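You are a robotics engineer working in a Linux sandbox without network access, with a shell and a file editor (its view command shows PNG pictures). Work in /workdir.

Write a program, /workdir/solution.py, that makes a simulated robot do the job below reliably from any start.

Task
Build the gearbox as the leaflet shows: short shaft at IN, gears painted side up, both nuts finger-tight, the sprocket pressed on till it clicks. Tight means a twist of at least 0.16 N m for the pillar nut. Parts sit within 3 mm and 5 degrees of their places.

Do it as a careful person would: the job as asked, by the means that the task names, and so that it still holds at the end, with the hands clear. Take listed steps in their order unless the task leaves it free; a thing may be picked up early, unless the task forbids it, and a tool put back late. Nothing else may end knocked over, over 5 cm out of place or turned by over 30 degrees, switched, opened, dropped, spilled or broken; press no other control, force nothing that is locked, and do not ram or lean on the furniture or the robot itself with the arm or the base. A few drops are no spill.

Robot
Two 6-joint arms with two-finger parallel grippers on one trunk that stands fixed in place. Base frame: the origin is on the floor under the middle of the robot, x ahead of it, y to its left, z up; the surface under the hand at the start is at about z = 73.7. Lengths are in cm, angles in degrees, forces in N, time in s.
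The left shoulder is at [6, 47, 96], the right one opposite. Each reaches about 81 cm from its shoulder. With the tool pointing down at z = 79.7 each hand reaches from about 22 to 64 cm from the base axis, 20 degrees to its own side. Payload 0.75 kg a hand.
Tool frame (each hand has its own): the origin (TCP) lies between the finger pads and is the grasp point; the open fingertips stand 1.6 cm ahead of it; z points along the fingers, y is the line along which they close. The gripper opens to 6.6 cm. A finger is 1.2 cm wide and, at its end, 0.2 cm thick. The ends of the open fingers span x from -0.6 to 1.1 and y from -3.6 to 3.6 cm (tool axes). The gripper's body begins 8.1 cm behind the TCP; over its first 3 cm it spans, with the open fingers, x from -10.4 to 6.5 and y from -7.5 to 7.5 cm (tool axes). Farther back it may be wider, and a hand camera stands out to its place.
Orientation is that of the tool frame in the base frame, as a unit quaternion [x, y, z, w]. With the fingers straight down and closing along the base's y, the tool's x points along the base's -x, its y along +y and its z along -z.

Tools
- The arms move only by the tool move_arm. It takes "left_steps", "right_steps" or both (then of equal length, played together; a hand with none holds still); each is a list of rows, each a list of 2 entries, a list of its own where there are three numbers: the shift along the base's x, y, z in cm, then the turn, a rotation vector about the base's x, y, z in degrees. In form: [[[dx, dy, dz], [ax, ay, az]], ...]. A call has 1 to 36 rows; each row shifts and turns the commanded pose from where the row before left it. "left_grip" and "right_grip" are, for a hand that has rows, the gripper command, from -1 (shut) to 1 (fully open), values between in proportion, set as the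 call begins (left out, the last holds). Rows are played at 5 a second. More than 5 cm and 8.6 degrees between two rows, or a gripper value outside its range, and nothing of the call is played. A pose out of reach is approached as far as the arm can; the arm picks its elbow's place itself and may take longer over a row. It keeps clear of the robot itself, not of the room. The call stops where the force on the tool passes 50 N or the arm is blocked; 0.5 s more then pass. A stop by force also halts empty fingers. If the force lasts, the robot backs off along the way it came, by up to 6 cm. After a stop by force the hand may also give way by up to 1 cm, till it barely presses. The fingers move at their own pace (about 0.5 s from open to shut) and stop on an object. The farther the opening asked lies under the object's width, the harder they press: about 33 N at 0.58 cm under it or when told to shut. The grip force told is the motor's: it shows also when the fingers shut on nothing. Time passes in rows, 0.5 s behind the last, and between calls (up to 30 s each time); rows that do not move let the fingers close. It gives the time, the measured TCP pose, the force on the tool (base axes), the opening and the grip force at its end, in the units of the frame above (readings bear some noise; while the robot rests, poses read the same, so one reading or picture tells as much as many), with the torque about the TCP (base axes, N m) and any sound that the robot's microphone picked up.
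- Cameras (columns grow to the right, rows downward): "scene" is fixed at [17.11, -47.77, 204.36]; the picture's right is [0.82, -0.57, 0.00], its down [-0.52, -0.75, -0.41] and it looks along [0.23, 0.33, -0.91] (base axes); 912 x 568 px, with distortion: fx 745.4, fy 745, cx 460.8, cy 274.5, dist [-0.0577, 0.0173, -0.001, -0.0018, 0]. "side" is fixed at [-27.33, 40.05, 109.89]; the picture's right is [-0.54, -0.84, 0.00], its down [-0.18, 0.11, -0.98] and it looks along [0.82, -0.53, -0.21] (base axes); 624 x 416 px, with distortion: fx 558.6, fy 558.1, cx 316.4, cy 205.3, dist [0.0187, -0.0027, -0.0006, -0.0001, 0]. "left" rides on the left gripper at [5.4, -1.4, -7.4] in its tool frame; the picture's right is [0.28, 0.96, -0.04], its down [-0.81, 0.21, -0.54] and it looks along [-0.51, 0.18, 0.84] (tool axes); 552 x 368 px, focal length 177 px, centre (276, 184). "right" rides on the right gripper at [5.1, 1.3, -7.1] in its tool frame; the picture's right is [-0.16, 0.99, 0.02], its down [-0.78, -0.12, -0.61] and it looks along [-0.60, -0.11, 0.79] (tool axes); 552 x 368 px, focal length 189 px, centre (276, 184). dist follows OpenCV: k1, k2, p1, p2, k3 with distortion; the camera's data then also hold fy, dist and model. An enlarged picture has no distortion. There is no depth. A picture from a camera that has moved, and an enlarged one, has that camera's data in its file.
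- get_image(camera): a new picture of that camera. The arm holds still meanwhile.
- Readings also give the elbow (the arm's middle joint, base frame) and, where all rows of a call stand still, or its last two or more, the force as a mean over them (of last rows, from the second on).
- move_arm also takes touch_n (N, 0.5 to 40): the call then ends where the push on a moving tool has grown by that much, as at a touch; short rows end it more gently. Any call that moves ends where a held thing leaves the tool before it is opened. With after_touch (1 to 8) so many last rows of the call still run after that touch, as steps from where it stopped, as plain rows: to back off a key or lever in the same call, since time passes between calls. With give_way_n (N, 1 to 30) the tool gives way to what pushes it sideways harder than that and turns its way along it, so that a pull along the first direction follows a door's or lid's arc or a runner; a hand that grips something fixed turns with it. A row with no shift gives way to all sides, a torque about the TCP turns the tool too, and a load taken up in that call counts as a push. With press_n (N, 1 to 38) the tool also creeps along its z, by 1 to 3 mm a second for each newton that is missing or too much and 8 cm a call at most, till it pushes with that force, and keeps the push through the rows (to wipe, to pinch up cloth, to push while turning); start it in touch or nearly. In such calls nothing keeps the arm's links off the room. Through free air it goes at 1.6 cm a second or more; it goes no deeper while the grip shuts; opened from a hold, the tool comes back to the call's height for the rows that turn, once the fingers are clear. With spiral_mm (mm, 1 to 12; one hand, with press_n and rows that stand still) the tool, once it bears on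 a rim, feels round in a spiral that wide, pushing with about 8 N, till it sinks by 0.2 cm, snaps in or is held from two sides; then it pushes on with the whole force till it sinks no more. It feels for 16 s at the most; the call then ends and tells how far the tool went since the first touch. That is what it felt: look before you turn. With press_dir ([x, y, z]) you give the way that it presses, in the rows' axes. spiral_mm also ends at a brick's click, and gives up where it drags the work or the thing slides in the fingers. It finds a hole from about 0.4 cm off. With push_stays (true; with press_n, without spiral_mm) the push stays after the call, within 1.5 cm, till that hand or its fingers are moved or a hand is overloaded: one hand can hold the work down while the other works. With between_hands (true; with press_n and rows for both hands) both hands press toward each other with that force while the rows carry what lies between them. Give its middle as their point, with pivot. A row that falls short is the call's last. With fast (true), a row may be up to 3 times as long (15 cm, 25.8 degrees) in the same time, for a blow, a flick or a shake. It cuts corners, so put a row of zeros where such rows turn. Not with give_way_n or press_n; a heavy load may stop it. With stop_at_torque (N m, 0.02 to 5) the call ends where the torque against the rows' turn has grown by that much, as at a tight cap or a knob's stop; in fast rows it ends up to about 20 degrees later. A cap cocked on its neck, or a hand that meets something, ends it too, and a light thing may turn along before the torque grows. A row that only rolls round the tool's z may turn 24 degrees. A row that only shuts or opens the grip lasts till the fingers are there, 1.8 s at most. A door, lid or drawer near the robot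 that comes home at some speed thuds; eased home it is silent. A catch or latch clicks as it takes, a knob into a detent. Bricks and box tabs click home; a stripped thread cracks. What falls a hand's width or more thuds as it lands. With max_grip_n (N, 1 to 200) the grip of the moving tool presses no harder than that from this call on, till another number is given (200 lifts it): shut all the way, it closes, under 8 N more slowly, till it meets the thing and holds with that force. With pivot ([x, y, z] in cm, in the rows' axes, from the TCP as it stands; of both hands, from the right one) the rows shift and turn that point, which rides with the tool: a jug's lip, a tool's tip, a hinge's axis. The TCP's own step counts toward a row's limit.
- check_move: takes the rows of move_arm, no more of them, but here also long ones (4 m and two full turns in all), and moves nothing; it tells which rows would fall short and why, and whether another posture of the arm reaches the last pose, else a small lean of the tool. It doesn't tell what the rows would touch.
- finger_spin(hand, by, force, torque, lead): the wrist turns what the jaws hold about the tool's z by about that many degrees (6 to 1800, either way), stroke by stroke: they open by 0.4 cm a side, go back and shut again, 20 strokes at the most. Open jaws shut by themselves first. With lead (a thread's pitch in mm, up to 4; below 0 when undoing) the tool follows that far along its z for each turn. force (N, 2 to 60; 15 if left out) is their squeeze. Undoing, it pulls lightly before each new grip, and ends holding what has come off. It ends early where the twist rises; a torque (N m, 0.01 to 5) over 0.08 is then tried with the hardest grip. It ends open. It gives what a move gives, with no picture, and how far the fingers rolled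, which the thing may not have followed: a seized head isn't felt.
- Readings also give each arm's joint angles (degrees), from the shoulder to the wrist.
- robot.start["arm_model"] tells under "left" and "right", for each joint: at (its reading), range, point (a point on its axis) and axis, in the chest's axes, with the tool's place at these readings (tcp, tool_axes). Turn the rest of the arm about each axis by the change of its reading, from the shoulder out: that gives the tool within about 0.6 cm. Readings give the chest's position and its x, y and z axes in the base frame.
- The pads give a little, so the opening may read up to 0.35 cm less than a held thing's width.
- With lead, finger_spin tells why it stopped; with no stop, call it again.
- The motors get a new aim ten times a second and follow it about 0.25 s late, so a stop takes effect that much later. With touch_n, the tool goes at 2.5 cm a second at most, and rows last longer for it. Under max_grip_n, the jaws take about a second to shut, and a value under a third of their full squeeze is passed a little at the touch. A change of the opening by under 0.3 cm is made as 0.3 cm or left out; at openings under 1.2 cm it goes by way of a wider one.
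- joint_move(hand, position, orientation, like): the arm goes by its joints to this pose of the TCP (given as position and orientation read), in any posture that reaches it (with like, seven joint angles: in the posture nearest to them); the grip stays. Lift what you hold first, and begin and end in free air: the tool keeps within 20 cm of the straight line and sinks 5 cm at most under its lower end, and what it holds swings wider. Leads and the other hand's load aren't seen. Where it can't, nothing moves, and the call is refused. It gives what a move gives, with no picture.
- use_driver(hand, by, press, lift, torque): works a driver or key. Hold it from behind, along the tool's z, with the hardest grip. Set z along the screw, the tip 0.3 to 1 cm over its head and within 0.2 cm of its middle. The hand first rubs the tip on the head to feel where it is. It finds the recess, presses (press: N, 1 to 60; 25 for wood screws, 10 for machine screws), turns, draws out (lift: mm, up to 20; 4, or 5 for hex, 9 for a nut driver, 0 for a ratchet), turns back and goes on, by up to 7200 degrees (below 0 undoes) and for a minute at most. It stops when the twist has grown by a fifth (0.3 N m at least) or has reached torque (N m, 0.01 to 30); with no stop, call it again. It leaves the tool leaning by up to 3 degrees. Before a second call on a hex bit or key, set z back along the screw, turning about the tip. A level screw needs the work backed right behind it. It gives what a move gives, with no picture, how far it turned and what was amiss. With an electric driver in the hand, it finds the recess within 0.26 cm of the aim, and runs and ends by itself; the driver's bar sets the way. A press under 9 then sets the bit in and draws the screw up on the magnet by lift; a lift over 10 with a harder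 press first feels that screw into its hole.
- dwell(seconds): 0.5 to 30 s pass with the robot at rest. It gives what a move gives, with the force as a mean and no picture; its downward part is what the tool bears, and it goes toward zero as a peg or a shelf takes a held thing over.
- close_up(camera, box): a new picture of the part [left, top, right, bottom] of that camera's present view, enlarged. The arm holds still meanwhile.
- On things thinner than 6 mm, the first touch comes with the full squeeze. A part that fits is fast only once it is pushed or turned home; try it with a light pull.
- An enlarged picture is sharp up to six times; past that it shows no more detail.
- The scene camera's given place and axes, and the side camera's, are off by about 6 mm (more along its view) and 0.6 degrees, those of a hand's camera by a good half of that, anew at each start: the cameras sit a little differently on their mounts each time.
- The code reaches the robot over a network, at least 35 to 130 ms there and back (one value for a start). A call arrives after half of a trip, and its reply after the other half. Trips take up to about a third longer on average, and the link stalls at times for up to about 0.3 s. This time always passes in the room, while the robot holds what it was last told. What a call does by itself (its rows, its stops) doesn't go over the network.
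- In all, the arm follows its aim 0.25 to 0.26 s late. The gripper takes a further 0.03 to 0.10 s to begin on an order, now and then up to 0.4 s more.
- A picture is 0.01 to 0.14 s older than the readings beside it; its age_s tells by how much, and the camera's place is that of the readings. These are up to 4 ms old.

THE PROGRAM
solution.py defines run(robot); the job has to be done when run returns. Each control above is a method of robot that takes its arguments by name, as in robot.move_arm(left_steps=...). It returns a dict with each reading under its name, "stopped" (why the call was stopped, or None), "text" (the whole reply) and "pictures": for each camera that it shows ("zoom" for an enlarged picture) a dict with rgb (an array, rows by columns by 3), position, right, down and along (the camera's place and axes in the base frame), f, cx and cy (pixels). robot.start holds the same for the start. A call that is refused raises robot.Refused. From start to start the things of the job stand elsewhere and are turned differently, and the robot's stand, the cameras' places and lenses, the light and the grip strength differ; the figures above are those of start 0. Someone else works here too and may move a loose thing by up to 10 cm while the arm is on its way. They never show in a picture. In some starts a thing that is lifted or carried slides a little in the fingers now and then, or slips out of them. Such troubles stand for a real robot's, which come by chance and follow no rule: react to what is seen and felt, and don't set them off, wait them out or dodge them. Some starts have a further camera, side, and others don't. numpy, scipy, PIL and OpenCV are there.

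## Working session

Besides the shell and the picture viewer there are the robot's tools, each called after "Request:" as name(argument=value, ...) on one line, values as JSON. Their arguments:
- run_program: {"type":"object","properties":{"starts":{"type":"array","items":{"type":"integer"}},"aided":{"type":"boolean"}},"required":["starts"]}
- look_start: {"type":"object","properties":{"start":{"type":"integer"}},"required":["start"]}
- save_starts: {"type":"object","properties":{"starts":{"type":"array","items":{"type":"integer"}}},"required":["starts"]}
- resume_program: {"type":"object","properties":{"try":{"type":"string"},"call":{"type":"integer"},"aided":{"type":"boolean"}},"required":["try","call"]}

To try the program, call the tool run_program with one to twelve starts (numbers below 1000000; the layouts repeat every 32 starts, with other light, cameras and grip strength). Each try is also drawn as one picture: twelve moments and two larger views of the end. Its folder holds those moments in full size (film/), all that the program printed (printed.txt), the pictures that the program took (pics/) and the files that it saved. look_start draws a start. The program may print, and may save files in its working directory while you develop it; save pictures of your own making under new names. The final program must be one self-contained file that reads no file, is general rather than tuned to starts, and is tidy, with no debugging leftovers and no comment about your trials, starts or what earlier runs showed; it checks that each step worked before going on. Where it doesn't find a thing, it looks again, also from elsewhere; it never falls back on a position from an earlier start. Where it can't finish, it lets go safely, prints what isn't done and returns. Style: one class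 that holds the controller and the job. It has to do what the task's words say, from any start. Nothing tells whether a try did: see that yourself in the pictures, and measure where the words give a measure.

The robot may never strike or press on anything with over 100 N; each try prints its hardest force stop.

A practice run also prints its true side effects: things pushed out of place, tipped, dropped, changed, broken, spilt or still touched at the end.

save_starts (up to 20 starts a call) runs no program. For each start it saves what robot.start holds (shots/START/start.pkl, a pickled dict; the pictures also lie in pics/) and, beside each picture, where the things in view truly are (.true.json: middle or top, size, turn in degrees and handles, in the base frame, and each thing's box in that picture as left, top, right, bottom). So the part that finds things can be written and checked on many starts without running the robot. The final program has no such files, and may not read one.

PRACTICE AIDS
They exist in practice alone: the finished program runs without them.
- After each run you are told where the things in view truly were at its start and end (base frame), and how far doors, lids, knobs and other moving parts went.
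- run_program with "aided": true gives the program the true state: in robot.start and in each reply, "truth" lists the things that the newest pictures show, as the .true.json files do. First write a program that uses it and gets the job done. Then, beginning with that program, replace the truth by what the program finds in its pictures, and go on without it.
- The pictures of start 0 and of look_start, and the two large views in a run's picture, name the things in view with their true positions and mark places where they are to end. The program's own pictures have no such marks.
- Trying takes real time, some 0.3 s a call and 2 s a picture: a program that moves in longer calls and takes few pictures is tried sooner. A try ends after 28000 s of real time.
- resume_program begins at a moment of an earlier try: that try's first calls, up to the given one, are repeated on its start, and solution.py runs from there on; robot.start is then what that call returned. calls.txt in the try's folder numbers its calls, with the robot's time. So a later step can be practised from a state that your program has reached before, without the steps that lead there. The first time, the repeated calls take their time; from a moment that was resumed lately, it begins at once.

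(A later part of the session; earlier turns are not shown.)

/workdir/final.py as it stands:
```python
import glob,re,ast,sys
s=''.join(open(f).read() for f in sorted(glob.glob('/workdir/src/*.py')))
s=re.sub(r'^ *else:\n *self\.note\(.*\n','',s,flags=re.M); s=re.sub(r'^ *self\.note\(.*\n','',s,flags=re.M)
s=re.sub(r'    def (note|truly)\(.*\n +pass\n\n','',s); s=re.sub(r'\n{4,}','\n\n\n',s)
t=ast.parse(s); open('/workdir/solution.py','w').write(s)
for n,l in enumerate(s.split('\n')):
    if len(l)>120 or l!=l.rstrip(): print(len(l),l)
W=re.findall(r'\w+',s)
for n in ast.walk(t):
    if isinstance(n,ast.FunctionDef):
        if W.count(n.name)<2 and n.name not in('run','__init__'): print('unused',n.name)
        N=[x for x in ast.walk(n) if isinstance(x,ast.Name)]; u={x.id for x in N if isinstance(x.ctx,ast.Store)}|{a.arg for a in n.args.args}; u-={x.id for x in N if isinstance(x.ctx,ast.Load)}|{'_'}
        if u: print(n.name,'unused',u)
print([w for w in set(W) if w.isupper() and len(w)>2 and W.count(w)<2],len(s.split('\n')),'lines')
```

```bash
cd /workdir && cp -r src tmp/src_v6 && python3 final.py && sed -n 1,430p solution.py
```

```text
['COLOR_RGB2HSV', 'BORDER_REPLICATE', 'INTER_LINEAR'] 1662 lines
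"""Builds the gearbox of the leaflet.  Lengths are in cm, angles in degrees.

The housing lies at the edge of the arms' reach, so parts are held with the tool leaning about its
closing line and the hand camera on top, from where it looks straight down on the fingertips.  The
arms' readings are only a first guess: every grasp and every fit is lined up by matching the edges
of the parts and of the housing in the hand camera's pictures.
"""
import re
from types import SimpleNamespace as Record

import cv2
import numpy as np
from scipy import ndimage
from scipy.spatial.transform import Rotation

SIDE = {"left": 1, "right": -1}
UP = np.array([0.0, 0.0, 1.0])


def turn(vector):
    return cv2.Rodrigues(np.radians(np.asarray(vector, float)))[0]


def turn_of(matrix):
    return Rotation.from_matrix(matrix[:3, :3]).as_rotvec(degrees=True)


def pose(place=(0, 0, 0), axes=np.eye(3)):
    frame = np.eye(4)
    frame[:3, :3], frame[:3, 3] = axes, place
    return frame


def about_y(angle):
    return pose(axes=turn([0, angle, 0]))


def about_z(angle):
    return pose(axes=turn([0, 0, angle]))


def inverse(frame):
    return pose(-frame[:3, :3].T @ frame[:3, 3], frame[:3, :3].T)


def carry(frame, points):
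    return np.asarray(points, float) @ frame[:3, :3].T + frame[:3, 3]


def raised(frame, height):
    return pose(UP * height) @ frame


def heading(vector):
    return np.degrees(np.arctan2(vector[1], vector[0]))


def wrap(angle, period=360):
    return (angle + period / 2) % period - period / 2


def length(vectors):
    return np.linalg.norm(vectors, axis=-1)


def between(first, second, share):
    """The pose that lies a share of the way from the first pose to the second."""
    swing = turn_of(second @ inverse(first))
    place = first[:3, 3] + share * (second[:3, 3] - first[:3, 3])
    return pose(place, turn(share * swing) @ first[:3, :3])


# An edge model has a row for each sample: its point, its tangent (the inside lies to the left, seen
# from above) and the colour mix in which the inside is the brighter side.
ANY, LIGHT, DARK = (0, 0, 0), (0.33, 0.34, 0.33), (-0.33, -0.34, -0.33)
RED, YELLOW, BLUE = (0.7, -0.4, -0.3), (0.45, 0.25, -0.7), (-0.45, -0.25, 0.7)


def edge_rows(points, tangents, tone):
    return np.hstack([points, np.broadcast_to(tangents, points.shape), np.broadcast_to(tone, points.shape)])


def moved(rows, frame):
    return np.hstack([carry(frame, rows[:, :3]), rows[:, 3:6] @ frame[:3, :3].T, rows[:, 6:]])


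def circle(radius, z, tone=ANY, centre=(0, 0), count=36):
    angle = np.arange(count) * 2 * np.pi / count
    out = np.stack([np.cos(angle), np.sin(angle), 0 * angle], 1)
    return edge_rows(radius * out + [*centre, z], np.cross(UP, out), tone)


def line(start, end, tone=ANY, count=10):
    start, end = np.array(start, float), np.array(end, float)
    shares = (np.arange(count)[:, None] + 0.5) / count
    return edge_rows(start + shares * (end - start), (end - start) / length(end - start), tone)


def oblong(half_x, half_y, z, tone=ANY, centre=(0, 0), trim=0.0, counts=(10, 20)):
    rows = []
    for sign in (1, -1):
        for ends, count in zip(([[half_x - trim, half_y], [trim - half_x, half_y]],
                                [[half_x, trim - half_y], [half_x, half_y - trim]]), counts):
            rows.append(line(*[(*(sign * np.array(end) + centre), z) for end in ends], tone, count))
    return np.vstack(rows)


def flanks(radius, low, high, eye, tone=ANY, centre=(0, 0), count=8):
    """The two outlines of an upright cylinder."""
    toward = eye[:2] - centre
    spread = np.degrees(np.arccos(min(1.0, radius / max(length(toward), 1e-6))))
    rows = []
    for sign, ends in ((1, (low, high)), (-1, (high, low))):
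        foot = turn([0, 0, heading(toward) + sign * spread])[:2, 0] * radius + centre
        rows.append(line((*foot, ends[0]), (*foot, ends[1]), tone, count if spread > 25 else 0))
    return np.vstack(rows)


def solid(x, y, radius, low, high, half=(0, 0), yaw=0):
    """An upright prism: a rectangle of the given half sides, grown all round by the radius."""
    return np.array([x, y, radius, low, high, *half, yaw], float)


def set_up(solids, frame, scale):
    """The solids of a thing, scaled and moved to its pose."""
    placed = np.array(solids) * ([scale] * 7 + [1])
    placed[:, :2] = carry(frame, placed[:, :3] * [1, 1, 0])[:, :2]
    return placed + [0, 0, 0, frame[2, 3], frame[2, 3], 0, 0, heading(frame[:3, 0])]


def outside(solids, points):
    """How far the points lie beside and above each solid, with the solids along the last axis."""
    x, y, radius, _, high, half_x, half_y, yaw = np.transpose(solids)
    dx, dy = points[..., 0] - x, points[..., 1] - y
    cos, sin = np.cos(np.radians(yaw)), np.sin(np.radians(yaw))
    u, v = np.abs(cos * dx + sin * dy) - half_x, np.abs(cos * dy - sin * dx) - half_y
    beside = np.hypot(np.maximum(u, 0), np.maximum(v, 0)) + np.minimum(np.maximum(u, v), 0) - radius
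    return beside, points[..., 2] - high


def in_sight(rows, eye, solids):
    """The rows of an edge model that no solid hides."""
    if not len(solids):
        return rows
    solids = np.array(solids)
    start, ray = rows[:, None, :3], (eye - rows[:, :3])[:, None]
    low, high = (np.clip((solids[:, k] - start[..., 2]) / ray[..., 2], 0, 1) for k in (3, 4))
    shares = low + np.linspace(0, 1, 9)[:, None, None] * (high - low)
    beside = outside(solids, start + shares[..., None] * ray)[0]
    return rows[~((beside < -0.02) & (high - low > 0.004)).any((0, 2))]


def view_of(picture):
    axes = np.stack([picture["right"], picture["down"], picture["along"]], 1)
    focal = np.array([picture["f"], picture.get("fy", picture["f"])])
    centre = np.array([picture["cx"], picture["cy"]]) - 0.5
    image = cv2.GaussianBlur(picture["rgb"].astype(np.float32), (0, 0), 0.8)
    if "dist" in picture:
        lens = np.array([[focal[0], 0, centre[0]], [0, focal[1], centre[1]], [0, 0, 1]])
        image = cv2.undistort(image, lens, np.array(picture["dist"], float))
    return Record(image=image, frame=pose(picture["position"], Rotation.from_matrix(axes).as_matrix()),
                  focal=focal, centre=centre, masked=np.full(image.shape[:2], np.inf))


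def project(view, points):
    """Pixels of points that are given in the camera's frame."""
    return points[..., :2] / np.maximum(points[..., 2:], 0.3) * view.focal + view.centre


def sample(image, pixels):
    flat = pixels.reshape(-1, pixels.shape[-2], 2).astype(np.float32)
    values = cv2.remap(image, flat, None, cv2.INTER_LINEAR, borderMode=cv2.BORDER_REPLICATE)
    return values.reshape(pixels.shape[:-1] + image.shape[2:])


def masking(view, points, distance=0.0):
    """The view without what lies in the points' outline and beyond a distance."""
    outline = cv2.convexHull(np.round(project(view, np.reshape(points, (-1, 3)))).astype(np.int32))
    cover = cv2.fillConvexPoly(np.zeros(view.masked.shape, np.uint8), outline, 1)
    cover = cv2.polylines(cover, [outline], True, 1, 7)
    return Record(**{**vars(view), "masked": np.where(cover, np.minimum(view.masked, distance), view.masked)})


def visible(view, points):
    pixels, last = project(view, points), np.array(view.masked.shape[::-1]) - 1
    index = np.clip(np.round(pixels), 0, last).astype(int)
    inside = ((pixels > 3) & (pixels < last - 3)).all(-1) & (points[..., 2] > 1)
    return inside & (length(points) < view.masked[index[..., 1], index[..., 0]])


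def draw_model(view, rows, frame):
    """Pixels, outward normals and rows of the model's samples that lie in the usable picture."""
    points = carry(frame, rows[:, :3])
    pixels = project(view, points)
    along = project(view, points + 0.01 * rows[:, 3:6] @ frame[:3, :3].T) - pixels
    along /= length(along)[:, None] + 1e-9
    keep = visible(view, points)
    return pixels[keep], along[keep, ::-1] * [-1, 1], rows[keep]


def contrast(change, tones):
    """Strength of colour changes in the wanted mix; any change counts where no mix is given."""
    return np.where(tones.any(-1), (change * tones).sum(-1), 0.58 * length(change))


def find_edges(view, pixels, normals, tones, reach):
    """Offset along each normal to the likeliest edge, and its strength."""
    steps = np.arange(-int(reach) - 2, int(reach) + 3)
    across = np.array([-2.0, 0.0, 2.0])[:, None, None, None] * (normals[:, ::-1] * [1, -1])[:, None]
    colours = sample(view.image, pixels[:, None] + steps[:, None] * normals[:, None] + across).mean(0)
    response = contrast(colours[:, :-2] - colours[:, 2:], tones[:, None])
    left, middle, right = response[:, :-2], response[:, 1:-1], response[:, 2:]
    peaks = np.where((middle >= left) & (middle > right), np.maximum(middle, 0), 0)
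    best = np.argmax(np.sqrt(peaks) * np.exp(-(steps[2:-2] / reach) ** 2), 1)
    left, middle, right, peak = (a[np.arange(len(best)), best] for a in (left, middle, right, peaks))
    return steps[2:-2][best] + np.clip(0.5 * (right - left) / (2 * middle - left - right + 1e-6), -0.5, 0.5), peak


def fit_edges(views, model, frame, freedom, reaches=(8, 5, 3, 2), prior=None):
    """Refines a thing's pose in the camera's frame.  `model` gives its edges as seen from a point, and
    `freedom` says how far it may shift and turn from the prior, along and about its own axes."""
    prior = frame if prior is None else prior
    pull = np.diag(1 / np.square(freedom))
    support, normal_matrix = 0.0, pull
    for reach in reaches:
        rows = model(inverse(frame)[:3, 3])
        slopes, offsets, strengths = [np.zeros((0, 6))], [[]], [[]]
        for view in views:
            pixels, normals, seen = draw_model(view, rows, frame)
            if not len(seen):
                continue
            offset, strength = find_edges(view, pixels, normals, seen[:, 6:9], reach)
            points = carry(frame, seen[:, :3])
            side = normals * view.focal / points[:, 2:]
            way = np.column_stack([side, -(side * points[:, :2]).sum(1) / points[:, 2]]) @ frame[:3, :3]
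            slopes.append(np.hstack([way, np.radians(np.cross(seen[:, :3], way))]))
            offsets.append(offset)
            strengths.append(strength)
        slopes, offsets, strengths = np.vstack(slopes), np.hstack(offsets), np.hstack(strengths)
        if len(offsets) < 12:
            return Record(frame=frame, support=0.0, count=0, spread=np.diag(np.square(freedom)))
        drift = inverse(prior) @ frame
        drift = np.r_[drift[:3, 3], turn_of(drift)]
        step = np.zeros(6)
        for width in (reach, 0.6 * reach, 0.4 * reach, 0.3 * reach):
            weights = 0.5 * strengths ** 2 / (strengths ** 2 + 60) / (1 + ((offsets - slopes @ step) / width) ** 2) ** 2
            normal_matrix = slopes.T * weights @ slopes + pull
            step = np.linalg.solve(normal_matrix, slopes.T @ (weights * offsets) - pull @ drift)
        frame = frame @ pose(step[:3], turn(step[3:]))
        support = np.mean((np.abs(offsets - slopes @ step) < 1.0) & (strengths > 4))
    return Record(frame=frame, support=support, count=len(offsets), spread=np.linalg.inv(normal_matrix))


def plan_of(views, frame, half, step):
    """The pictures laid onto the xy plane of a frame, as far as `half` from its origin; later ones lie on top."""
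    counts = np.round(np.broadcast_to(half, 2) / step).astype(int)
    grid = np.mgrid[-counts[0]:counts[0] + 1, -counts[1]:counts[1] + 1, :1][..., 0].transpose(1, 2, 0) * step
    image, seen = np.zeros(grid.shape, np.float32), np.zeros(grid.shape[:2], bool)
    points = carry(frame, grid)
    for view in views:
        if visible(view, points[::6, ::6]).any():
            inside = visible(view, points)
            blur = 0.4 * step * view.focal[0] / np.median(points[inside, 2])
            colours = sample(cv2.GaussianBlur(view.image, (0, 0), blur), project(view, points))
            exposure = (image[inside & seen].sum(0) + 1e4) / (colours[inside & seen].sum(0) + 1e4)
            image[inside] = colours[inside] * exposure
            seen |= inside
    seen = ndimage.binary_erosion(seen)
    return Record(image=image, slopes=np.array(np.gradient(image, axis=(0, 1))) * seen[..., None], seen=seen,
                  frame=frame, grid=grid, step=step, eye=inverse(frame)[:3, 3], layers={})


def match_edges(plan, rows):
    """For each place of a plan, the share of the model's edges that show if the model is shifted there."""
    flat = [plan.eye[:2] + (points[:, :2] - plan.eye[:2]) * plan.eye[2] / (plan.eye[2] - points[:, 2:])
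            for points in (rows[:, :3], rows[:, :3] + 0.01 * rows[:, 3:6])]
    sectors = np.round((heading((flat[1] - flat[0]).T) + 90) / 15).astype(int) % 24
    total, count = np.zeros((2, *plan.seen.shape), np.float32)
    for shift, sector, tone in zip(np.round(flat[0] / plan.step).astype(int), sectors, rows[:, 6:9]):
        key = (sector, *tone)
        if key not in plan.layers:
            slopes = (plan.slopes @ tone.astype(np.float32))[..., None] if tone.any() else 0.58 * plan.slopes
            inward = np.tensordot(turn([0, 0, 15 * sector])[:2, 0].astype(np.float32), slopes, 1)
            agreement = (inward * (np.abs(inward) if tone.any() else inward)).sum(-1) / ((slopes ** 2).sum((0, 3)) + 6)
            plan.layers[key] = np.maximum(agreement, 0) ** 2
        source, target = (tuple(slice(max(k, 0), max(size + min(k, 0), 0)) for k, size in zip(way, total.shape))
                          for way in (shift, -shift))
        total[target] += plan.layers[key][source]
        count[target] += plan.seen[source]
    return total / np.maximum(count, 0.6 * len(rows) + 1)


def matches(plan, model, level, reach, yaws):
    """The best poses, in the camera's frame, of a thing whose foot is `level` under a plan; the best first."""
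    stances = [pose(-UP * level) @ about_z(yaw) for yaw in yaws]
    scores = np.array([match_edges(plan, moved(model(carry(inverse(stance), plan.eye)), stance)) for stance in stances])
    best = scores.max(0) * (np.abs(plan.grid) <= reach).all(-1)
    peaks = np.argwhere((best == ndimage.maximum_filter(best, int(1.6 / plan.step))) & (best > 0))
    return [Record(score=best[i, j], frame=plan.frame @ pose(plan.grid[i, j]) @ stances[scores[:, i, j].argmax()])
            for i, j in sorted([*peaks, (0, 0)], key=lambda peak: -best[tuple(peak)])[:4]]


def paint_of(colour):
    hue, saturation, _ = cv2.cvtColor(np.float32([[colour]]), cv2.COLOR_RGB2HSV)[0, 0]
    for paint, middle, spread, least in ((RED, -5, 28, 0.3), (YELLOW, 50, 27, 0.22), (BLUE, 220, 35, 0.36)):
        if abs(wrap(hue - middle)) < spread and saturation > least:
            return paint
    return ANY

# The kit's measures hold at its largest size; the scale of the kit at hand is measured.  The housing's
# frame lies on the table under its middle, with y pointing to IN.
IN, OUT, STUD = 2.1, -2.1, 7.4
DECK, PILLAR_TOP, STUD_TOP = 3.2, 8.3, 10.7
HOUSING_SOLIDS = [solid(0, 0, 0, 0, 0.5, (5.7, 11.2)), solid(0, 0, 0.5, 0, 2.7, (3.67, 8.29)),
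                  solid(0, 0, 0, 0, DECK, (3.7, 8.3))]
HOUSING_SOLIDS += [solid(0, y, 1.09, DECK, PILLAR_TOP - 0.03) for y in (STUD, -STUD)]
HOUSING_SOLIDS += [solid(0, y, 0.38, PILLAR_TOP, STUD_TOP - 0.1) for y in (STUD, -STUD)]
HOUSING_SOLIDS += [solid(x, y, 0.5, 0, 0.95) for x in (4.755, -4.755) for y in (10.255, -10.255)]
RIB_SOLID = solid(0, 0, 0, 0, 2.75, (4.7, 7.7))
HOLDER_SOLIDS = [solid(0, 0, 0, 0, 2.55, (1.8, 5.0)), solid(0, 0, 0, 0, 0.55, (3.7, 1.15))]
SOCKETS = [(0, 2.8, 0.42), (0, -2.8, 0.42)]
LEAFLET_SOLIDS = [solid(9.5 + step, 0, 0, 0, 3 * step + 2.5, (9.5 - step, 23)) for step in range(9)]


def housing_edges(eye):
    rows = [oblong(5.7, 11.2, 0.5, ANY, trim=0.3), oblong(4.17, 8.79, 2.74, LIGHT, trim=0.8)]
    for sign in (1, -1):
        seat, pillar = (0, sign * IN), (0, sign * STUD)
        rows += [circle(0.51, 0.95, LIGHT, (sign * 4.755, y), 12) for y in (10.255, -10.255)]
        rows += [circle(1.485, DECK, YELLOW, seat), circle(0.72, DECK, BLUE, seat, 16),
                 circle(1.092, 8.28, ANY, pillar, 24), flanks(1.092, DECK, 8.28, eye, ANY, pillar),
                 circle(0.4, 10.6, ANY, pillar, 12), flanks(0.38, 8.3, 10.1, eye, DARK, pillar)]
        for y in np.arange(-3, 4) * 2.5:
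            for ends in ([[4.68, -0.1], [4.68, 0.1]], [[4.3, -0.18], [4.55, -0.18]], [[4.55, 0.18], [4.3, 0.18]]):
                rows.append(line(*[(sign * dx, y + sign * dy, 2.75) for dx, dy in ends], LIGHT, 1))
    return np.vstack(rows)


def holder_edges(_):
    rows = [oblong(1.81, 5.02, 2.55, YELLOW, trim=0.2)]
    for sign in (1, -1):
        rows += [circle(0.95, 2.88, BLUE, (0, sign * 2.8), 16), circle(0.46, 0.57, LIGHT, (sign * 3.0, 0), 12)]
    return np.vstack(rows)


def variant(kind, **changes):
    return Record(**{**vars(kind), **changes})


def assume(part, guise, frame):
    vars(part).update(vars(guise), frame=frame)


def upright(part):
    return variant(part, **vars(part.guises[0]))


# A kind of part is gripped across its `width` at the point `nip`, with one of its `leans` (the best first).  It looks
# the same every `period` degrees (0: all round), and shows its `paint` on the ring `face` (radius, height).  If it has
# fallen over, it is righted by a `roll` about the closing line and let go at the height `drop`.  It counts as seen
# once the share `proof` of its edges is found.
STANDING = Record(paint=ANY, period=0, proof=0.4, leans=(30, 24, 35, 17, 40, 10, 46, 53, 60), roll=0, drop=0)


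def teeth(count, z, root, waist, tip, samples):
    """A ring of teeth, given by the radius and half width of a tooth at three places."""
    corners = [(radius, sign * half, z) for sign in (-1, 1) for radius, half in (root, waist, tip)[::-sign]]
    tooth = np.vstack([line(*corners[k:k + 2], ANY, 1 if k == 2 else samples) for k in (0, 2, 4)])
    return np.vstack([moved(tooth, about_z(360 * k / count)) for k in range(count)])


def silhouette(cylinders, eye, tone):
    rows = []
    for radius, low, high in cylinders:
        rows.append(flanks(radius, low, high, eye, tone, count=int(np.clip(7 * (high - low), 2, 22))))
        for z, sign in ((low, -1), (high, 1)):
            rim = circle(radius, z, np.multiply(tone, np.sign(eye[2] - z)), count=24)
            facing = np.cos(np.radians(heading(rim[:, :2].T) - heading(eye)))
            rows.append(rim[facing * sign * np.sign(eye[2] - z) < -0.3])
    return np.vstack(rows)


def lying(kind, cylinders, axis, tilt=0):
    """A round part on its side, with its top toward y and its axis at a height."""
    rest = pose((0, kind.nip[2] - kind.height / 2, axis), turn([-90 - tilt, 0, 0])) @ pose(-kind.nip)
    paint = kind.paint if kind.shape == "nut" else ANY
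    inside = [solid(0, 0, radius - 0.01, low + 0.01, high - 0.01) for radius, low, high in cylinders]

    def edges(eye):
        eye = carry(inverse(rest), eye)
        rows = silhouette(cylinders, eye, paint)
        way = eye - rows[:, :3]
        beyond = rows[:, None, :3] + np.linspace(-2, 2, 41)[:, None] * (way / length(way)[:, None])[:, None]
        beside, above = outside(inside, beyond[..., None, :])
        return moved(rows[~((beside < 0) & (above < 0) & (beyond[..., 2:] > np.array(inside)[:, 3])).any((1, 2))], rest)

    body = solid(0, 0, 0, 0, 0.9 * axis, (0.4 * kind.width, kind.height / 2 - 0.15))
    return variant(kind, edges=edges, height=axis, nip=carry(rest, kind.nip) - UP * 0.25, face=(0.4, 1.5 * axis),
                   paint=paint, solids=[body], period=360, leans=(-46, -50, -40, -33), roll=90 + tilt, proof=0.3)


def upside_down(kind, rows, **changes):
    solids = [solid(0, 0, radius, kind.height - high, kind.height - low - 0.05)
              for _, _, radius, low, high, *_ in kind.solids]
    kind = variant(kind, edges=lambda eye: rows, solids=solids, leans=(44, 38, 30), roll=-118, drop=3.8)
    return variant(kind, **changes)


def shaft_guises(name, height):
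    def edges(eye):
        return np.vstack([circle(0.95, 2.47), circle(0.45, height, LIGHT, count=24), circle(0.6, height - 0.15),
                          flanks(0.6, 2.5, height - 0.2, eye, count=14), flanks(0.6, 0.2, 2.2, eye, count=4)])
    kind = variant(STANDING, name=name, shape="shaft", edges=edges, height=height, width=1.2, nip=UP * (height - 1.7),
                   face=(0.3, height), solids=[solid(0, 0, 0.59, 0, height - 0.15), solid(0, 0, 0.95, 2.2, 2.47)])
    return [kind, lying(kind, [(0.6, 0.03, height - 0.03), (0.95, 2.2, 2.47)], 0.69, 3)]


def gear_guises(name, count, tone):
    pitch = 0.07 * count
    rows = np.vstack([circle(pitch - 0.214, 1.11, tone, count=48), circle(0.96, 1.25, np.negative(tone)),
                      circle(0.722, 1.4, DARK, count=24)])
    kind = variant(STANDING, name=name, shape="gear", edges=lambda eye: rows, height=1.4, width=2 * pitch,
                   nip=UP * 0.55, face=(pitch / 2 + 0.39, 1.11), paint=tone, proof=0.7,
                   solids=[solid(0, 0, pitch + 0.12, 0.3, 1.1), solid(0, 0, 0.95, 0, 1.25)])
    tooth = (pitch - 0.12, 0.15), (pitch + 0.1, 0.06), (pitch + 0.13, 0.04)
    back = np.vstack([circle(0.722, 1.4, DARK), teeth(count, 1.4, *tooth, 1)])
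    return [kind, upside_down(kind, back, period=360 / count, paint=ANY),
            lying(kind, [(pitch + 0.05, 0, 1.1), (0.92, 1.1, 1.4)], pitch)]
```

```bash
cd /workdir && sed -n 431,850p solution.py
```

```text
def bearing_guises():
    rows = np.vstack([circle(1.4, 1.16), circle(1.166, 1.3, DARK), circle(0.904, 1.3, LIGHT),
                      circle(0.62, 1.2, DARK, count=24)])
    kind = variant(STANDING, name="bearing", shape="bearing", edges=lambda eye: rows, height=1.3, width=2.8,
                   nip=UP * 0.5, face=(1.28, 1.3), proof=0.5, solids=[solid(0, 0, 1.4, 0, 1.16)])
    return [kind, lying(kind, [(1.39, 0.06, 1.24)], 1.4)]


def plate_guises():
    rows = np.vstack([oblong(2.08, 8.56, 1.2, LIGHT, trim=0.2, counts=(8, 30))]
                     + [circle(1.505, 1.2, DARK, (0, y), 30) for y in (IN, OUT)]
                     + [circle(0.585, 1.2, DARK, (0, y), 20) for y in (STUD, -STUD)])
    return [variant(STANDING, name="plate", shape="plate", edges=lambda eye: rows, height=1.2, width=4.2, nip=UP * 0.5,
                    period=180, face=(0.3, 1.2), solids=[solid(0, 0, 0, 0, 1.2, (2.1, 8.6))])]


def nut_guises():
    rows = np.vstack([circle(0.622, 1.4, LIGHT), circle(0.397, 1.4, DARK), circle(0.845, 0.1, YELLOW)])
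    kind = variant(STANDING, name="nut", shape="nut", edges=lambda eye: rows, height=1.4, width=1.5, nip=UP * 0.7,
                   face=(0.51, 1.4), paint=YELLOW, proof=0.45,
                   solids=[solid(0, 0, 0.72, 0.3, 1.35), solid(0, 0, 0.84, 0, 0.1)])
    back = np.vstack([circle(0.845, 1.4, YELLOW), circle(0.38, 1.4, DARK)])
    return [kind, upside_down(kind, back, width=1.6, nip=UP * 0.8, roll=-90, drop=0.5),
            lying(kind, [(0.68, 0.22, 1.36), (0.845, 0, 0.2)], 0.78, 3)]


def sprocket_guises():
    tooth = (1.75, 0.32), (2.05, 0.22), (2.32, 0.1)
    rows = np.vstack([circle(0.72, 1.5, DARK, count=20), circle(1.171, 1.5, LIGHT, count=28),
                      teeth(14, 0.48, *tooth, 2)])
    kind = variant(STANDING, name="sprocket", shape="sprocket", edges=lambda eye: rows, height=1.5, width=2.5,
                   nip=UP * 0.85, period=360 / 14, face=(1.45, 0.5),
                   solids=[solid(0, 0, 2.3, 0, 0.4), solid(0, 0, 1.25, 0, 1.4)])
    back = np.vstack([circle(0.72, 1.5, DARK, count=20), teeth(14, 1.5, *tooth, 2)])
    return [kind, upside_down(kind, back, width=4.5, nip=UP * 0.9)]


def finger_corners(opening, sign, back):
    """A finger's cross-section at some distance from its tip: near outer, near inner, far inner, far outer."""
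    near, far = 0.809 + 0.196 * back, -0.186 - 0.353 * back
    inner, outer = sign * (opening / 2 + np.array([-0.011 + 0.098 * back, 0.16 + 0.448 * back]))
    return np.array([[x, y, 1.634 - back] for x, y in ((near, outer), (near, inner), (far, inner), (far, outer))])


def finger_root(opening, sign):
    profile = ((1.7, -3.2), (2.15, -3.6), (2.35, -4.4), (2.0, -7.0), (-2.5, -7.0), (-2.3, -3.2))
    return np.array([[x, sign * (opening / 2 + y), z] for x, z in profile for y in (0.65, 2.7)])


def finger_edges(opening):
    rows = []
    for sign in (1, -1):
        tip, root = finger_corners(opening, sign, 0), finger_corners(opening, sign, 2.5)
        for ends, count in (((root[0], tip[0]), 16), ((tip[1], tip[2]), 6), ((tip[2], root[2]), 16)):
            rows.append(line(*ends[::sign], DARK, count))
    return np.vstack(rows)


def gripper_balls(opening, camera):
    """Balls (x, y, z, radius) in the tool's frame that cover the gripper, with a margin away from the tips."""
    balls = [(*camera, 1.9)]
    for sign in (1, -1):
        for back in (0, 0.5, 1, 1.6, 2.3, 3, 3.8, 4.6, 5.4):
            corners = finger_corners(opening, sign, back)
            balls += [(*point, 0.05 * back) for point in np.vstack([corners, (corners + np.roll(corners, 1, 0)) / 2])]
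        balls += [(x, sign * (opening / 2 + 2), z, 1.6) for x in (-1.6, 0, 1.6) for z in (-4.8, -6.8)]
        balls += [(x * (1.9 - 0.1 * y), sign * y, -9.2, 1.7) for x in (-1, 0, 1) for y in (0.9, 2.7, 4.6, 6.5)]
        balls += [(x, sign * 1.2, z, 1.7) for x, z in ((-3.5, -11.5), (-6, -12.8), (-8, -12), (-10.1, -10.9),
                                                       (-10.8, -12.3), (-8.5, -14))]
    balls += [(0, 0, z, 4) for z in (-13, -16.5, -20)]
    return np.array(balls)


BENCH = pose((48, -2, 74))
NIP = np.array([0.25, 0, 1.634])
HEEL = np.array([-0.186, 0, 1.634])
STIFFNESS = np.array([1.7, 2.5, 4.0, 0.45, 0.7, 0.36])
PARKED = np.array([88, -25, 115, 0, 90, 60.0])
WAITING = np.array([-8, -25, 112, 15, 70, 100.0])
PLATFORM = solid(-3, 0, 0.5, 0, 83.4, (20, 60))
LOOKOUTS = [(4, 18, 0), (-12, 18, 0), (-14, 0, 0), (-12, -22, 0), (4, -22, 0), (7, -2, 0)]
BACK_LEANS = (-25, -32, -40)
PUSH_FITS = ("bearing", "nut", "sprocket")
AWKWARD = 5.0
LEAD = 0.125 / 360
TIGHT = 0.16
# How far off the housing's place and turn, the kit's scale, and each arm's joint zeros and flex may be at first.
FIRST_DOUBT = np.diag(np.square([1, 1, 1, 1.5, 0.02] + 2 * [0.8, 0.8, 0.8, 2.2, 2.2, 2.2, 0, 0.3, 0.3, 0.3, 0.2, 0]))
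Setback = RuntimeError


def leaning(place, toward, lean):
    """The tool's pose with its fingertips at a place, pointing down and leaning toward a heading."""
    return pose(place) @ about_z(toward) @ about_y(-lean) @ np.diag([1.0, -1, -1, 1]) @ pose(-NIP)


class GearboxBuilder:
    def __init__(self, robot):
        self.robot = robot
        self.state = robot.start
        self.arms = [self.describe_arm(hand) for hand in SIDE]
        self.mishaps = (Setback, robot.Refused, ValueError)
        self.housing, self.scale, self.doubt = BENCH, 0.965, FIRST_DOUBT
        self.scene, self.fixtures, self.clutter, self.misleading = None, [], np.zeros((0, 8)), []
        self.before = self.latest = None
        self.able, self.busy, self.clicked, self.upset = [], None, False, set()
        kinds = [(shaft_guises("short shaft", 8.45), IN, 1.0), (shaft_guises("long shaft", 10.05), OUT, 1.0),
                 (gear_guises("small red gear", 22, RED), IN, 3.5),
                 (gear_guises("large red gear", 38, RED), OUT, 3.5),
                 (gear_guises("large yellow gear", 36, YELLOW), IN, 4.9),
                 (gear_guises("small yellow gear", 24, YELLOW), OUT, 4.9),
                 (gear_guises("small blue gear", 25, BLUE), IN, 6.3),
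                 (gear_guises("large blue gear", 35, BLUE), OUT, 6.3),
                 (bearing_guises(), IN, 7.7), (bearing_guises(), OUT, 7.7), (plate_guises(), 0, PILLAR_TOP),
                 (nut_guises(), STUD, 9.5), (nut_guises(), -STUD, 9.5), (sprocket_guises(), OUT, 9.85)]
        self.parts = [variant(guises[0], guises=guises, seat=np.array([0, y, z]), frame=None, socket=None,
                              stage="loose", misses=[]) for guises, y, z in kinds]

    # ------------------------------------------------------------------ arms

    def call(self, name, **arguments):
        reply = getattr(self.robot, name)(**arguments)
        if "left_position" in reply:
            self.state = reply
        self.clicked |= bool(re.search(r"heard:.*(snap|click)", reply["text"]))
        return reply

    def describe_arm(self, hand):
        model = self.robot.start["arm_model"][hand]
        points = np.array(model["point"])
        arm = Record(
            hand=hand, side=SIDE[hand], shoulder=points[1] + self.state["chest position"],
            limits=np.delete(model["range"], 2, 0), upper=length(points[3] - points[1]),
            fore=length(points[5] - points[3]), wrist=length(model["tcp"] - points[5]), crank=11.23,
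            errors=np.r_[np.zeros(7), 0.2, np.zeros(4)], bias=np.zeros(6), slack=np.zeros(6), push=0.0,
            held=None, hold=None, lens=None, adrift=True)
        arm.mount = inverse(self.reading(arm)) @ view_of(self.robot.start["pictures"][hand]).frame
        arm.command = self.reading(arm)
        return arm

    def anchor(self, arm):
        """Sets the arm's commanded pose anew, which is not known at the start or after a stop."""
        aim = raised(self.reading(arm), 1.0)
        try:
            reply = self.call("joint_move", hand=arm.hand, position=aim[:3, 3].tolist(),
                              orientation=Rotation.from_matrix(aim[:3, :3]).as_quat().tolist(),
                              like=list(self.state[arm.hand + "_joint angles"]))
        except self.robot.Refused:
            return
        if not reply["stopped"]:
            arm.command, arm.bias, arm.adrift = aim, np.zeros(6), False

    def reading(self, arm):
        axes = Rotation.from_quat(self.state[arm.hand + "_orientation"]).as_matrix()
        return pose(self.state[arm.hand + "_position"], axes)

    def opening(self, arm):
        return self.state[arm.hand + "_opening"]

    def motors(self, arm):
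        solved = self.solve(arm, self.reading(arm))
        return np.delete(self.state[arm.hand + "_joint angles"], 2) if solved is None else solved

    def angles(self, arm):
        """The true joint angles: those of the motors, with the measured errors added."""
        motors = self.motors(arm)
        return motors + arm.errors[:6] + arm.errors[6:] * self.loads(arm, motors)

    def tool(self, arm):
        return self.forward(arm, self.angles(arm))

    @staticmethod
    def links(arm, angles):
        """Frames of the shoulder, elbow, wrist and tool."""
        shoulder = pose(arm.shoulder) @ about_z(-arm.side * angles[0])
        elbow = shoulder @ about_y(angles[1] + arm.crank) @ pose(UP * arm.upper)
        wrist = elbow @ about_y(angles[2] - arm.crank) @ pose(UP * arm.fore) @ about_z(-arm.side * angles[3])
        tool = wrist @ about_y(angles[4]) @ pose(UP * arm.wrist) @ about_z(-arm.side * angles[5])
        return shoulder, elbow, wrist, tool

    def forward(self, arm, angles):
        return self.links(arm, angles)[3]

    @staticmethod
    def solve(arm, tool):
        """Joint angles that put the tool at a pose, or None beyond reach."""
        wrist = tool[:3, 3] - arm.wrist * tool[:3, 2] - arm.shoulder
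        span = length(wrist)
        if not 8 < span < arm.upper + arm.fore:
            return None
        bend = np.arccos((span ** 2 - arm.upper ** 2 - arm.fore ** 2) / (2 * arm.upper * arm.fore))
        rise = np.arccos((span ** 2 + arm.upper ** 2 - arm.fore ** 2) / (2 * arm.upper * span))
        upper, bend = np.degrees([np.arccos(wrist[2] / span) - rise, bend])
        rest = (about_z(heading(wrist)) @ about_y(upper + bend)).T @ tool
        return np.array([-arm.side * heading(wrist), upper - arm.crank, bend + arm.crank,
                         -arm.side * heading(rest[:2, 2]), np.degrees(np.arccos(np.clip(rest[2, 2], -1, 1))),
                         -arm.side * heading([-rest[2, 0], rest[2, 1]])])

    def loads(self, arm, angles):
        """The share of its greatest load that the arm's weight puts on each joint."""
        shoulder, elbow, wrist, tool = self.links(arm, angles)
        upper, fore, hand = (np.cross(UP, b[:3, 3] - a[:3, 3])
                             for a, b in ((shoulder, elbow), (elbow, wrist), (wrist, tool)))
        return np.array([0, (upper + 0.7 * fore + 0.22 * hand) @ shoulder[:3, 1] / 50,
                         (fore + 0.32 * hand) @ shoulder[:3, 1] / 32,
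                         -arm.side * hand @ wrist[:3, 2] / 20, hand @ wrist[:3, 1] / 20, 0])

    def give(self, arm, angles):
        """How far each joint sags under the arm's weight, and the half width of its friction band."""
        loads = self.loads(arm, angles)
        band = np.array([0.27, 0.2 + 0.67 * abs(loads[1]), 0.35, 0.17, 0.12, 0.25])
        return loads * [0, 1.43, 0.7, 0.4, 0.24, 0], band

    def strain(self, arm, angles, push):
        """How far the joints must be aimed past their places to push down with so many newtons."""
        shoulder, elbow, wrist, tool = self.links(arm, angles)
        axes = np.array([-arm.side * UP, shoulder[:3, 1], elbow[:3, 1],
                         -arm.side * wrist[:3, 2], wrist[:3, 1], -arm.side * tool[:3, 2]])
        levers = carry(tool, NIP) - [frame[:3, 3] for frame in (shoulder, shoulder, elbow, wrist, wrist, tool)]
        return -push * np.cross(axes, levers)[:, 2] / 100 / STIFFNESS

    def aim_for(self, arm, angles):
        """The pose to command for some joint angles: past them by as much as sag, friction and effort hold back."""
        sag, band = self.give(arm, angles)
        motors = angles - arm.errors[:6] - arm.errors[6:] * self.loads(arm, angles)
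        return self.forward(arm, motors - sag - arm.bias + band * arm.slack + self.strain(arm, angles, arm.push))

    def play(self, arm, path, grip=None, free=True, push=0.0, **options):
        """Moves the joints along a path while the downward push grows or fades; tells whether the twist stopped it."""
        previous, rows = self.angles(arm), []
        for angles, arm.push in zip(path, np.linspace(arm.push, push, len(path) + 1)[1:]):
            arm.slack = np.clip(0.5 * arm.slack + (angles - previous) / 0.08, -1, 1)
            aim = self.aim_for(arm, angles)
            shift, swing = aim[:3, 3] - arm.command[:3, 3], turn_of(aim @ inverse(arm.command))
            pieces = int(max(length(shift) / 4.8, length(swing) / 8.4)) + 1
            rows += [[(shift / pieces).tolist(), (swing / pieces).tolist()]] * pieces
            previous, arm.command = angles, aim
        for first in range(0, len(rows), 36):
            if self.send(arm, rows[first:first + 36], grip, **options):
                return True
        if length(turn_of(self.tool(arm) @ inverse(self.forward(arm, previous)))) > 15:
            self.lose_track()
            raise Setback("the arm doesn't follow")
        if free and not push and not arm.adrift:
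            miss, band = self.angles(arm) - previous, self.give(arm, previous)[1]
            beyond = miss - band * arm.slack - np.clip(miss - band * arm.slack, -band, band)
            arm.bias = np.clip(arm.bias + 0.5 * np.where(np.abs(arm.slack) > 0.9, miss, beyond), -1.6, 1.6)
        return False

    def send(self, arm, rows, grip, **options):
        if grip is not None:
            options[arm.hand + "_grip"] = float(np.clip(grip / 3.3 - 1, -1, 1))
        stop = self.call("move_arm", **{arm.hand + "_steps": rows}, **options)["stopped"]
        if stop:
            self.lose_track()
            if "torque grew" not in stop:
                raise Setback(stop)
        return bool(stop)

    def lose_track(self):
        for arm in self.arms:
            arm.slack, arm.push, arm.adrift = np.zeros(6), 0.0, True
            arm.command = self.aim_for(arm, self.angles(arm))

    @staticmethod
    def sweep(start, end):
        count = int(np.abs(end - start) @ [1.6, 1.4, 1.0, 0.7, 0.7, 0.7] / 7) + 2
        return [start + share * (end - start) for share in np.linspace(0, 1, count + 1)[1:]]

    def joints_for(self, arm, tool):
        """Joint angles for a pose, which is leaned about the fingertips if it lies just beyond reach."""
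        wrist = tool[:3, 3] - arm.wrist * tool[:3, 2] - arm.shoulder
        axis = np.cross(tool[:3, 2], wrist / length(wrist))
        lean = np.degrees(axis * max(length(wrist) + 0.3 - arm.upper - arm.fore, 0) / (arm.wrist * axis @ axis))
        angles = self.solve(arm, tool @ pose(NIP, turn(lean @ tool[:3, :3])) @ pose(-NIP))
        if angles is None or length(lean) > 5:
            raise Setback("a move is out of reach")
        return angles

    def straight(self, arm, start, end, step=1.0):
        count = int(max(length(end[:3, 3] - start[:3, 3]) / step, length(turn_of(end @ inverse(start))) / 5)) + 1
        return [self.joints_for(arm, between(start, end, share)) for share in np.linspace(0, 1, count + 1)[1:]]

    def slide_to(self, arm, target, step=1.0, **options):
        """Moves the tool along a straight line."""
        return self.play(arm, self.straight(arm, self.tool(arm), target, step), **options)

    def miss(self, arm, target, point=NIP):
        return carry(self.tool(arm), point) - carry(target, point)

    def settle_at(self, arm, target, beside=0.1, above=0.1, point=NIP, tries=5):
        """Corrects the tool's pose in free air until a point that rides with it is where it should be."""
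        for _ in range(tries):
            miss = self.miss(arm, target, point)
            if length(miss[:2]) < beside and abs(miss[2]) < above:
                return
            self.slide_to(arm, target)

    def set_grip(self, arm, width):
        self.send(arm, [[[0, 0, 0], [0, 0, 0]]] * 2, width)

    # ------------------------------------------------------------------ hand cameras

    def solids(self, skip=None, stages=("loose", "fitted")):
        """The housing and the parts at rest, in the base frame."""
        groups = [set_up(HOUSING_SOLIDS, self.housing, self.scale)]
        groups += [set_up(part.solids, part.frame, self.scale) for part in self.parts
                   if part.stage in stages and part.frame is not None
                   and (skip is None or part.guises is not skip.guises)]
        return np.vstack(groups)

    def model_of(self, edges, own=(), frame=None, others=()):
        """The edge model of a thing at true size, less what it or the other solids hide."""
        def model(eye):
            rows = in_sight(edges(eye / self.scale), eye / self.scale, own) * ([self.scale] * 3 + [1] * 6)
            return in_sight(rows, eye, set_up(others, inverse(frame), 1)) if len(others) else rows
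        return model

    def camera(self, arm):
        return self.tool(arm) @ arm.mount

    def snap(self, arm, place=None, radius=3.0):
        """A picture of the hand camera, enlarged around a place if one is given."""
        if place is None:
            arm.lens = view_of(self.call("get_image", camera=arm.hand)["pictures"][arm.hand])
            return arm.lens
        point = carry(inverse(self.camera(arm)), place)
        size = np.array(arm.lens.masked.shape[::-1])
        half = size * np.clip(arm.lens.focal[1] * radius * length(point) / point[2] ** 2 / size[1], 1 / 12, 1 / 2)
        middle = np.clip(project(arm.lens, point), half, size - half)
        box = [int(edge) for edge in np.r_[middle - half, middle + half]]
        return view_of(self.call("close_up", camera=arm.hand, box=box)["pictures"]["zoom"])

    def views_of(self, arm, place, radius):
        """A wide and an enlarged picture, without what the fingers hide."""
        views = [self.snap(arm), self.snap(arm, place, radius)]
        frame, opening = inverse(arm.mount), self.opening(arm)
        for sign in (1, -1):
            for points in ([finger_corners(opening, sign, back) for back in (0, 6)], finger_root(opening, sign)):
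                views = [masking(view, carry(frame, points), length(carry(frame, NIP)) - 1.1) for view in views]
        return views

    def measure_mount(self, arm):
        """Finds where the camera truly sits on the hand, from the outline of the open fingers."""
        self.snap(arm)
        view = self.snap(arm, carry(self.tool(arm), UP), 3.6)
        rows, prior = finger_edges(self.opening(arm)), inverse(arm.mount)
        shifts = [np.zeros(3), *(0.4 * np.eye(3)), *(-0.4 * np.eye(3))]
        fit = max((fit_edges([view], lambda eye: rows, pose(shift) @ prior, [0.3] * 6, (30, 20, 12, 8, 5, 3, 2), prior)
                   for shift in shifts), key=lambda fit: fit.support)
        if fit.support > 0.75:
            arm.mount = inverse(fit.frame)
        return fit.support > 0.75

    def sight_housing(self, arm, views, rough=False):
        """Matches the housing in the pictures and refines the housing's pose, its scale and the arm's errors."""
        model = self.model_of(housing_edges, (), self.housing, self.solids(stages=("fitted",)))
        guess = inverse(self.camera(arm)) @ self.housing
        if rough:
            guess = self.search(views[:1], model, guess, 2.7, 3.5, 12.5, 0.2, np.arange(-9, 10, 1.5))[0].frame
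        fit = fit_edges(views[:1], model, guess, [1, 1, 1, 4, 4, 4], (8, 6, 4, 3) if rough else (5, 4, 3))
        fit = fit_edges(views, model, fit.frame, [1, 1, 1, 4, 4, 4], (3, 2))
        if fit.count > 200 and fit.support <= 0.6 and not rough:
            return self.sight_housing(arm, views, rough=True)
        return fit.count > 70 and fit.support > 0.6 and self.learn(arm, fit)

    def learn(self, arm, fit):
        """One step of a Kalman filter over the housing's pose, the kit's scale and the joints' errors."""
        motors = self.motors(arm)
        loads = self.loads(arm, motors)
        own = slice(5, 17) if arm.side > 0 else slice(17, 29)

        def mismatch(change, wobble=np.zeros(6)):
            errors = arm.errors + change[own]
            tool = self.forward(arm, motors + errors[:6] + errors[6:] * loads) @ pose(wobble[:3], turn(wobble[3:]))
            expected = inverse(tool @ arm.mount) @ pose(change[:3]) @ self.housing @ about_z(change[3])
            expected[:3, 3] /= 1 + change[4] / self.scale
            gap = inverse(fit.frame) @ expected
            return np.r_[gap[:3, 3], turn_of(gap)]

        change = np.zeros(len(self.doubt))
        for _ in range(2):
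            gap = mismatch(change)
            slopes = np.array([mismatch(change + nudge) - gap for nudge in 1e-4 * np.eye(len(change))]).T / 1e-4
            shake = np.array([mismatch(change, wobble) - gap for wobble in np.diag([0.025] * 3 + [0.1] * 3)]).T
            expected = slopes @ self.doubt @ slopes.T + shake @ shake.T + 4 * fit.spread
            gain = self.doubt @ slopes.T @ np.linalg.inv(expected)
            gap -= slopes @ change
            change = -gain @ gap
        if gap @ np.linalg.solve(expected, gap) > 150:
            return False
        self.doubt = self.doubt - gain @ expected @ gain.T
        self.doubt[own, own] += np.diag([0.0001] * 3 + [0.0004] * 3 + [0] * 6)
        self.housing = pose(change[:3]) @ self.housing @ about_z(change[3])
        self.scale += change[4]
        for each, errors in zip(self.arms, change[5:].reshape(2, -1)):
            each.errors = each.errors + errors
        return True

    @staticmethod
    def search(views, model, frame, level, reach, size, step, yaws=(0,)):
        """Slides a model over the plane that it stands on."""
        return matches(plan_of(views, frame @ pose(UP * level), reach + size, step), model, level, reach, yaws)

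    def colour_of(self, views, part, frame):
        """The colour of a part's upper face, if it stands at a pose in the camera's frame."""
        points = carry(frame, circle(*part.face)[:, :3] * self.scale)
        colours = np.vstack([sample(view.image, project(view, points))[visible(view, points)] for view in views])
        return np.median(colours, 0) if len(colours) else np.zeros(3)

    def judge(self, views, part, found):
        """Marks down the matches of a part that have another colour."""
        for match in found:
            match.score *= 1 if paint_of(self.colour_of(views, part, match.frame)) == part.paint else 0.45
        return sorted(found, key=lambda match: -match.score)

    def calibrate(self, arm):
        """Looks at the housing from several postures to learn the arm's errors."""
        outward = heading(self.housing[:3, 3] - arm.shoulder)
        mounted, sightings = False, 0
```

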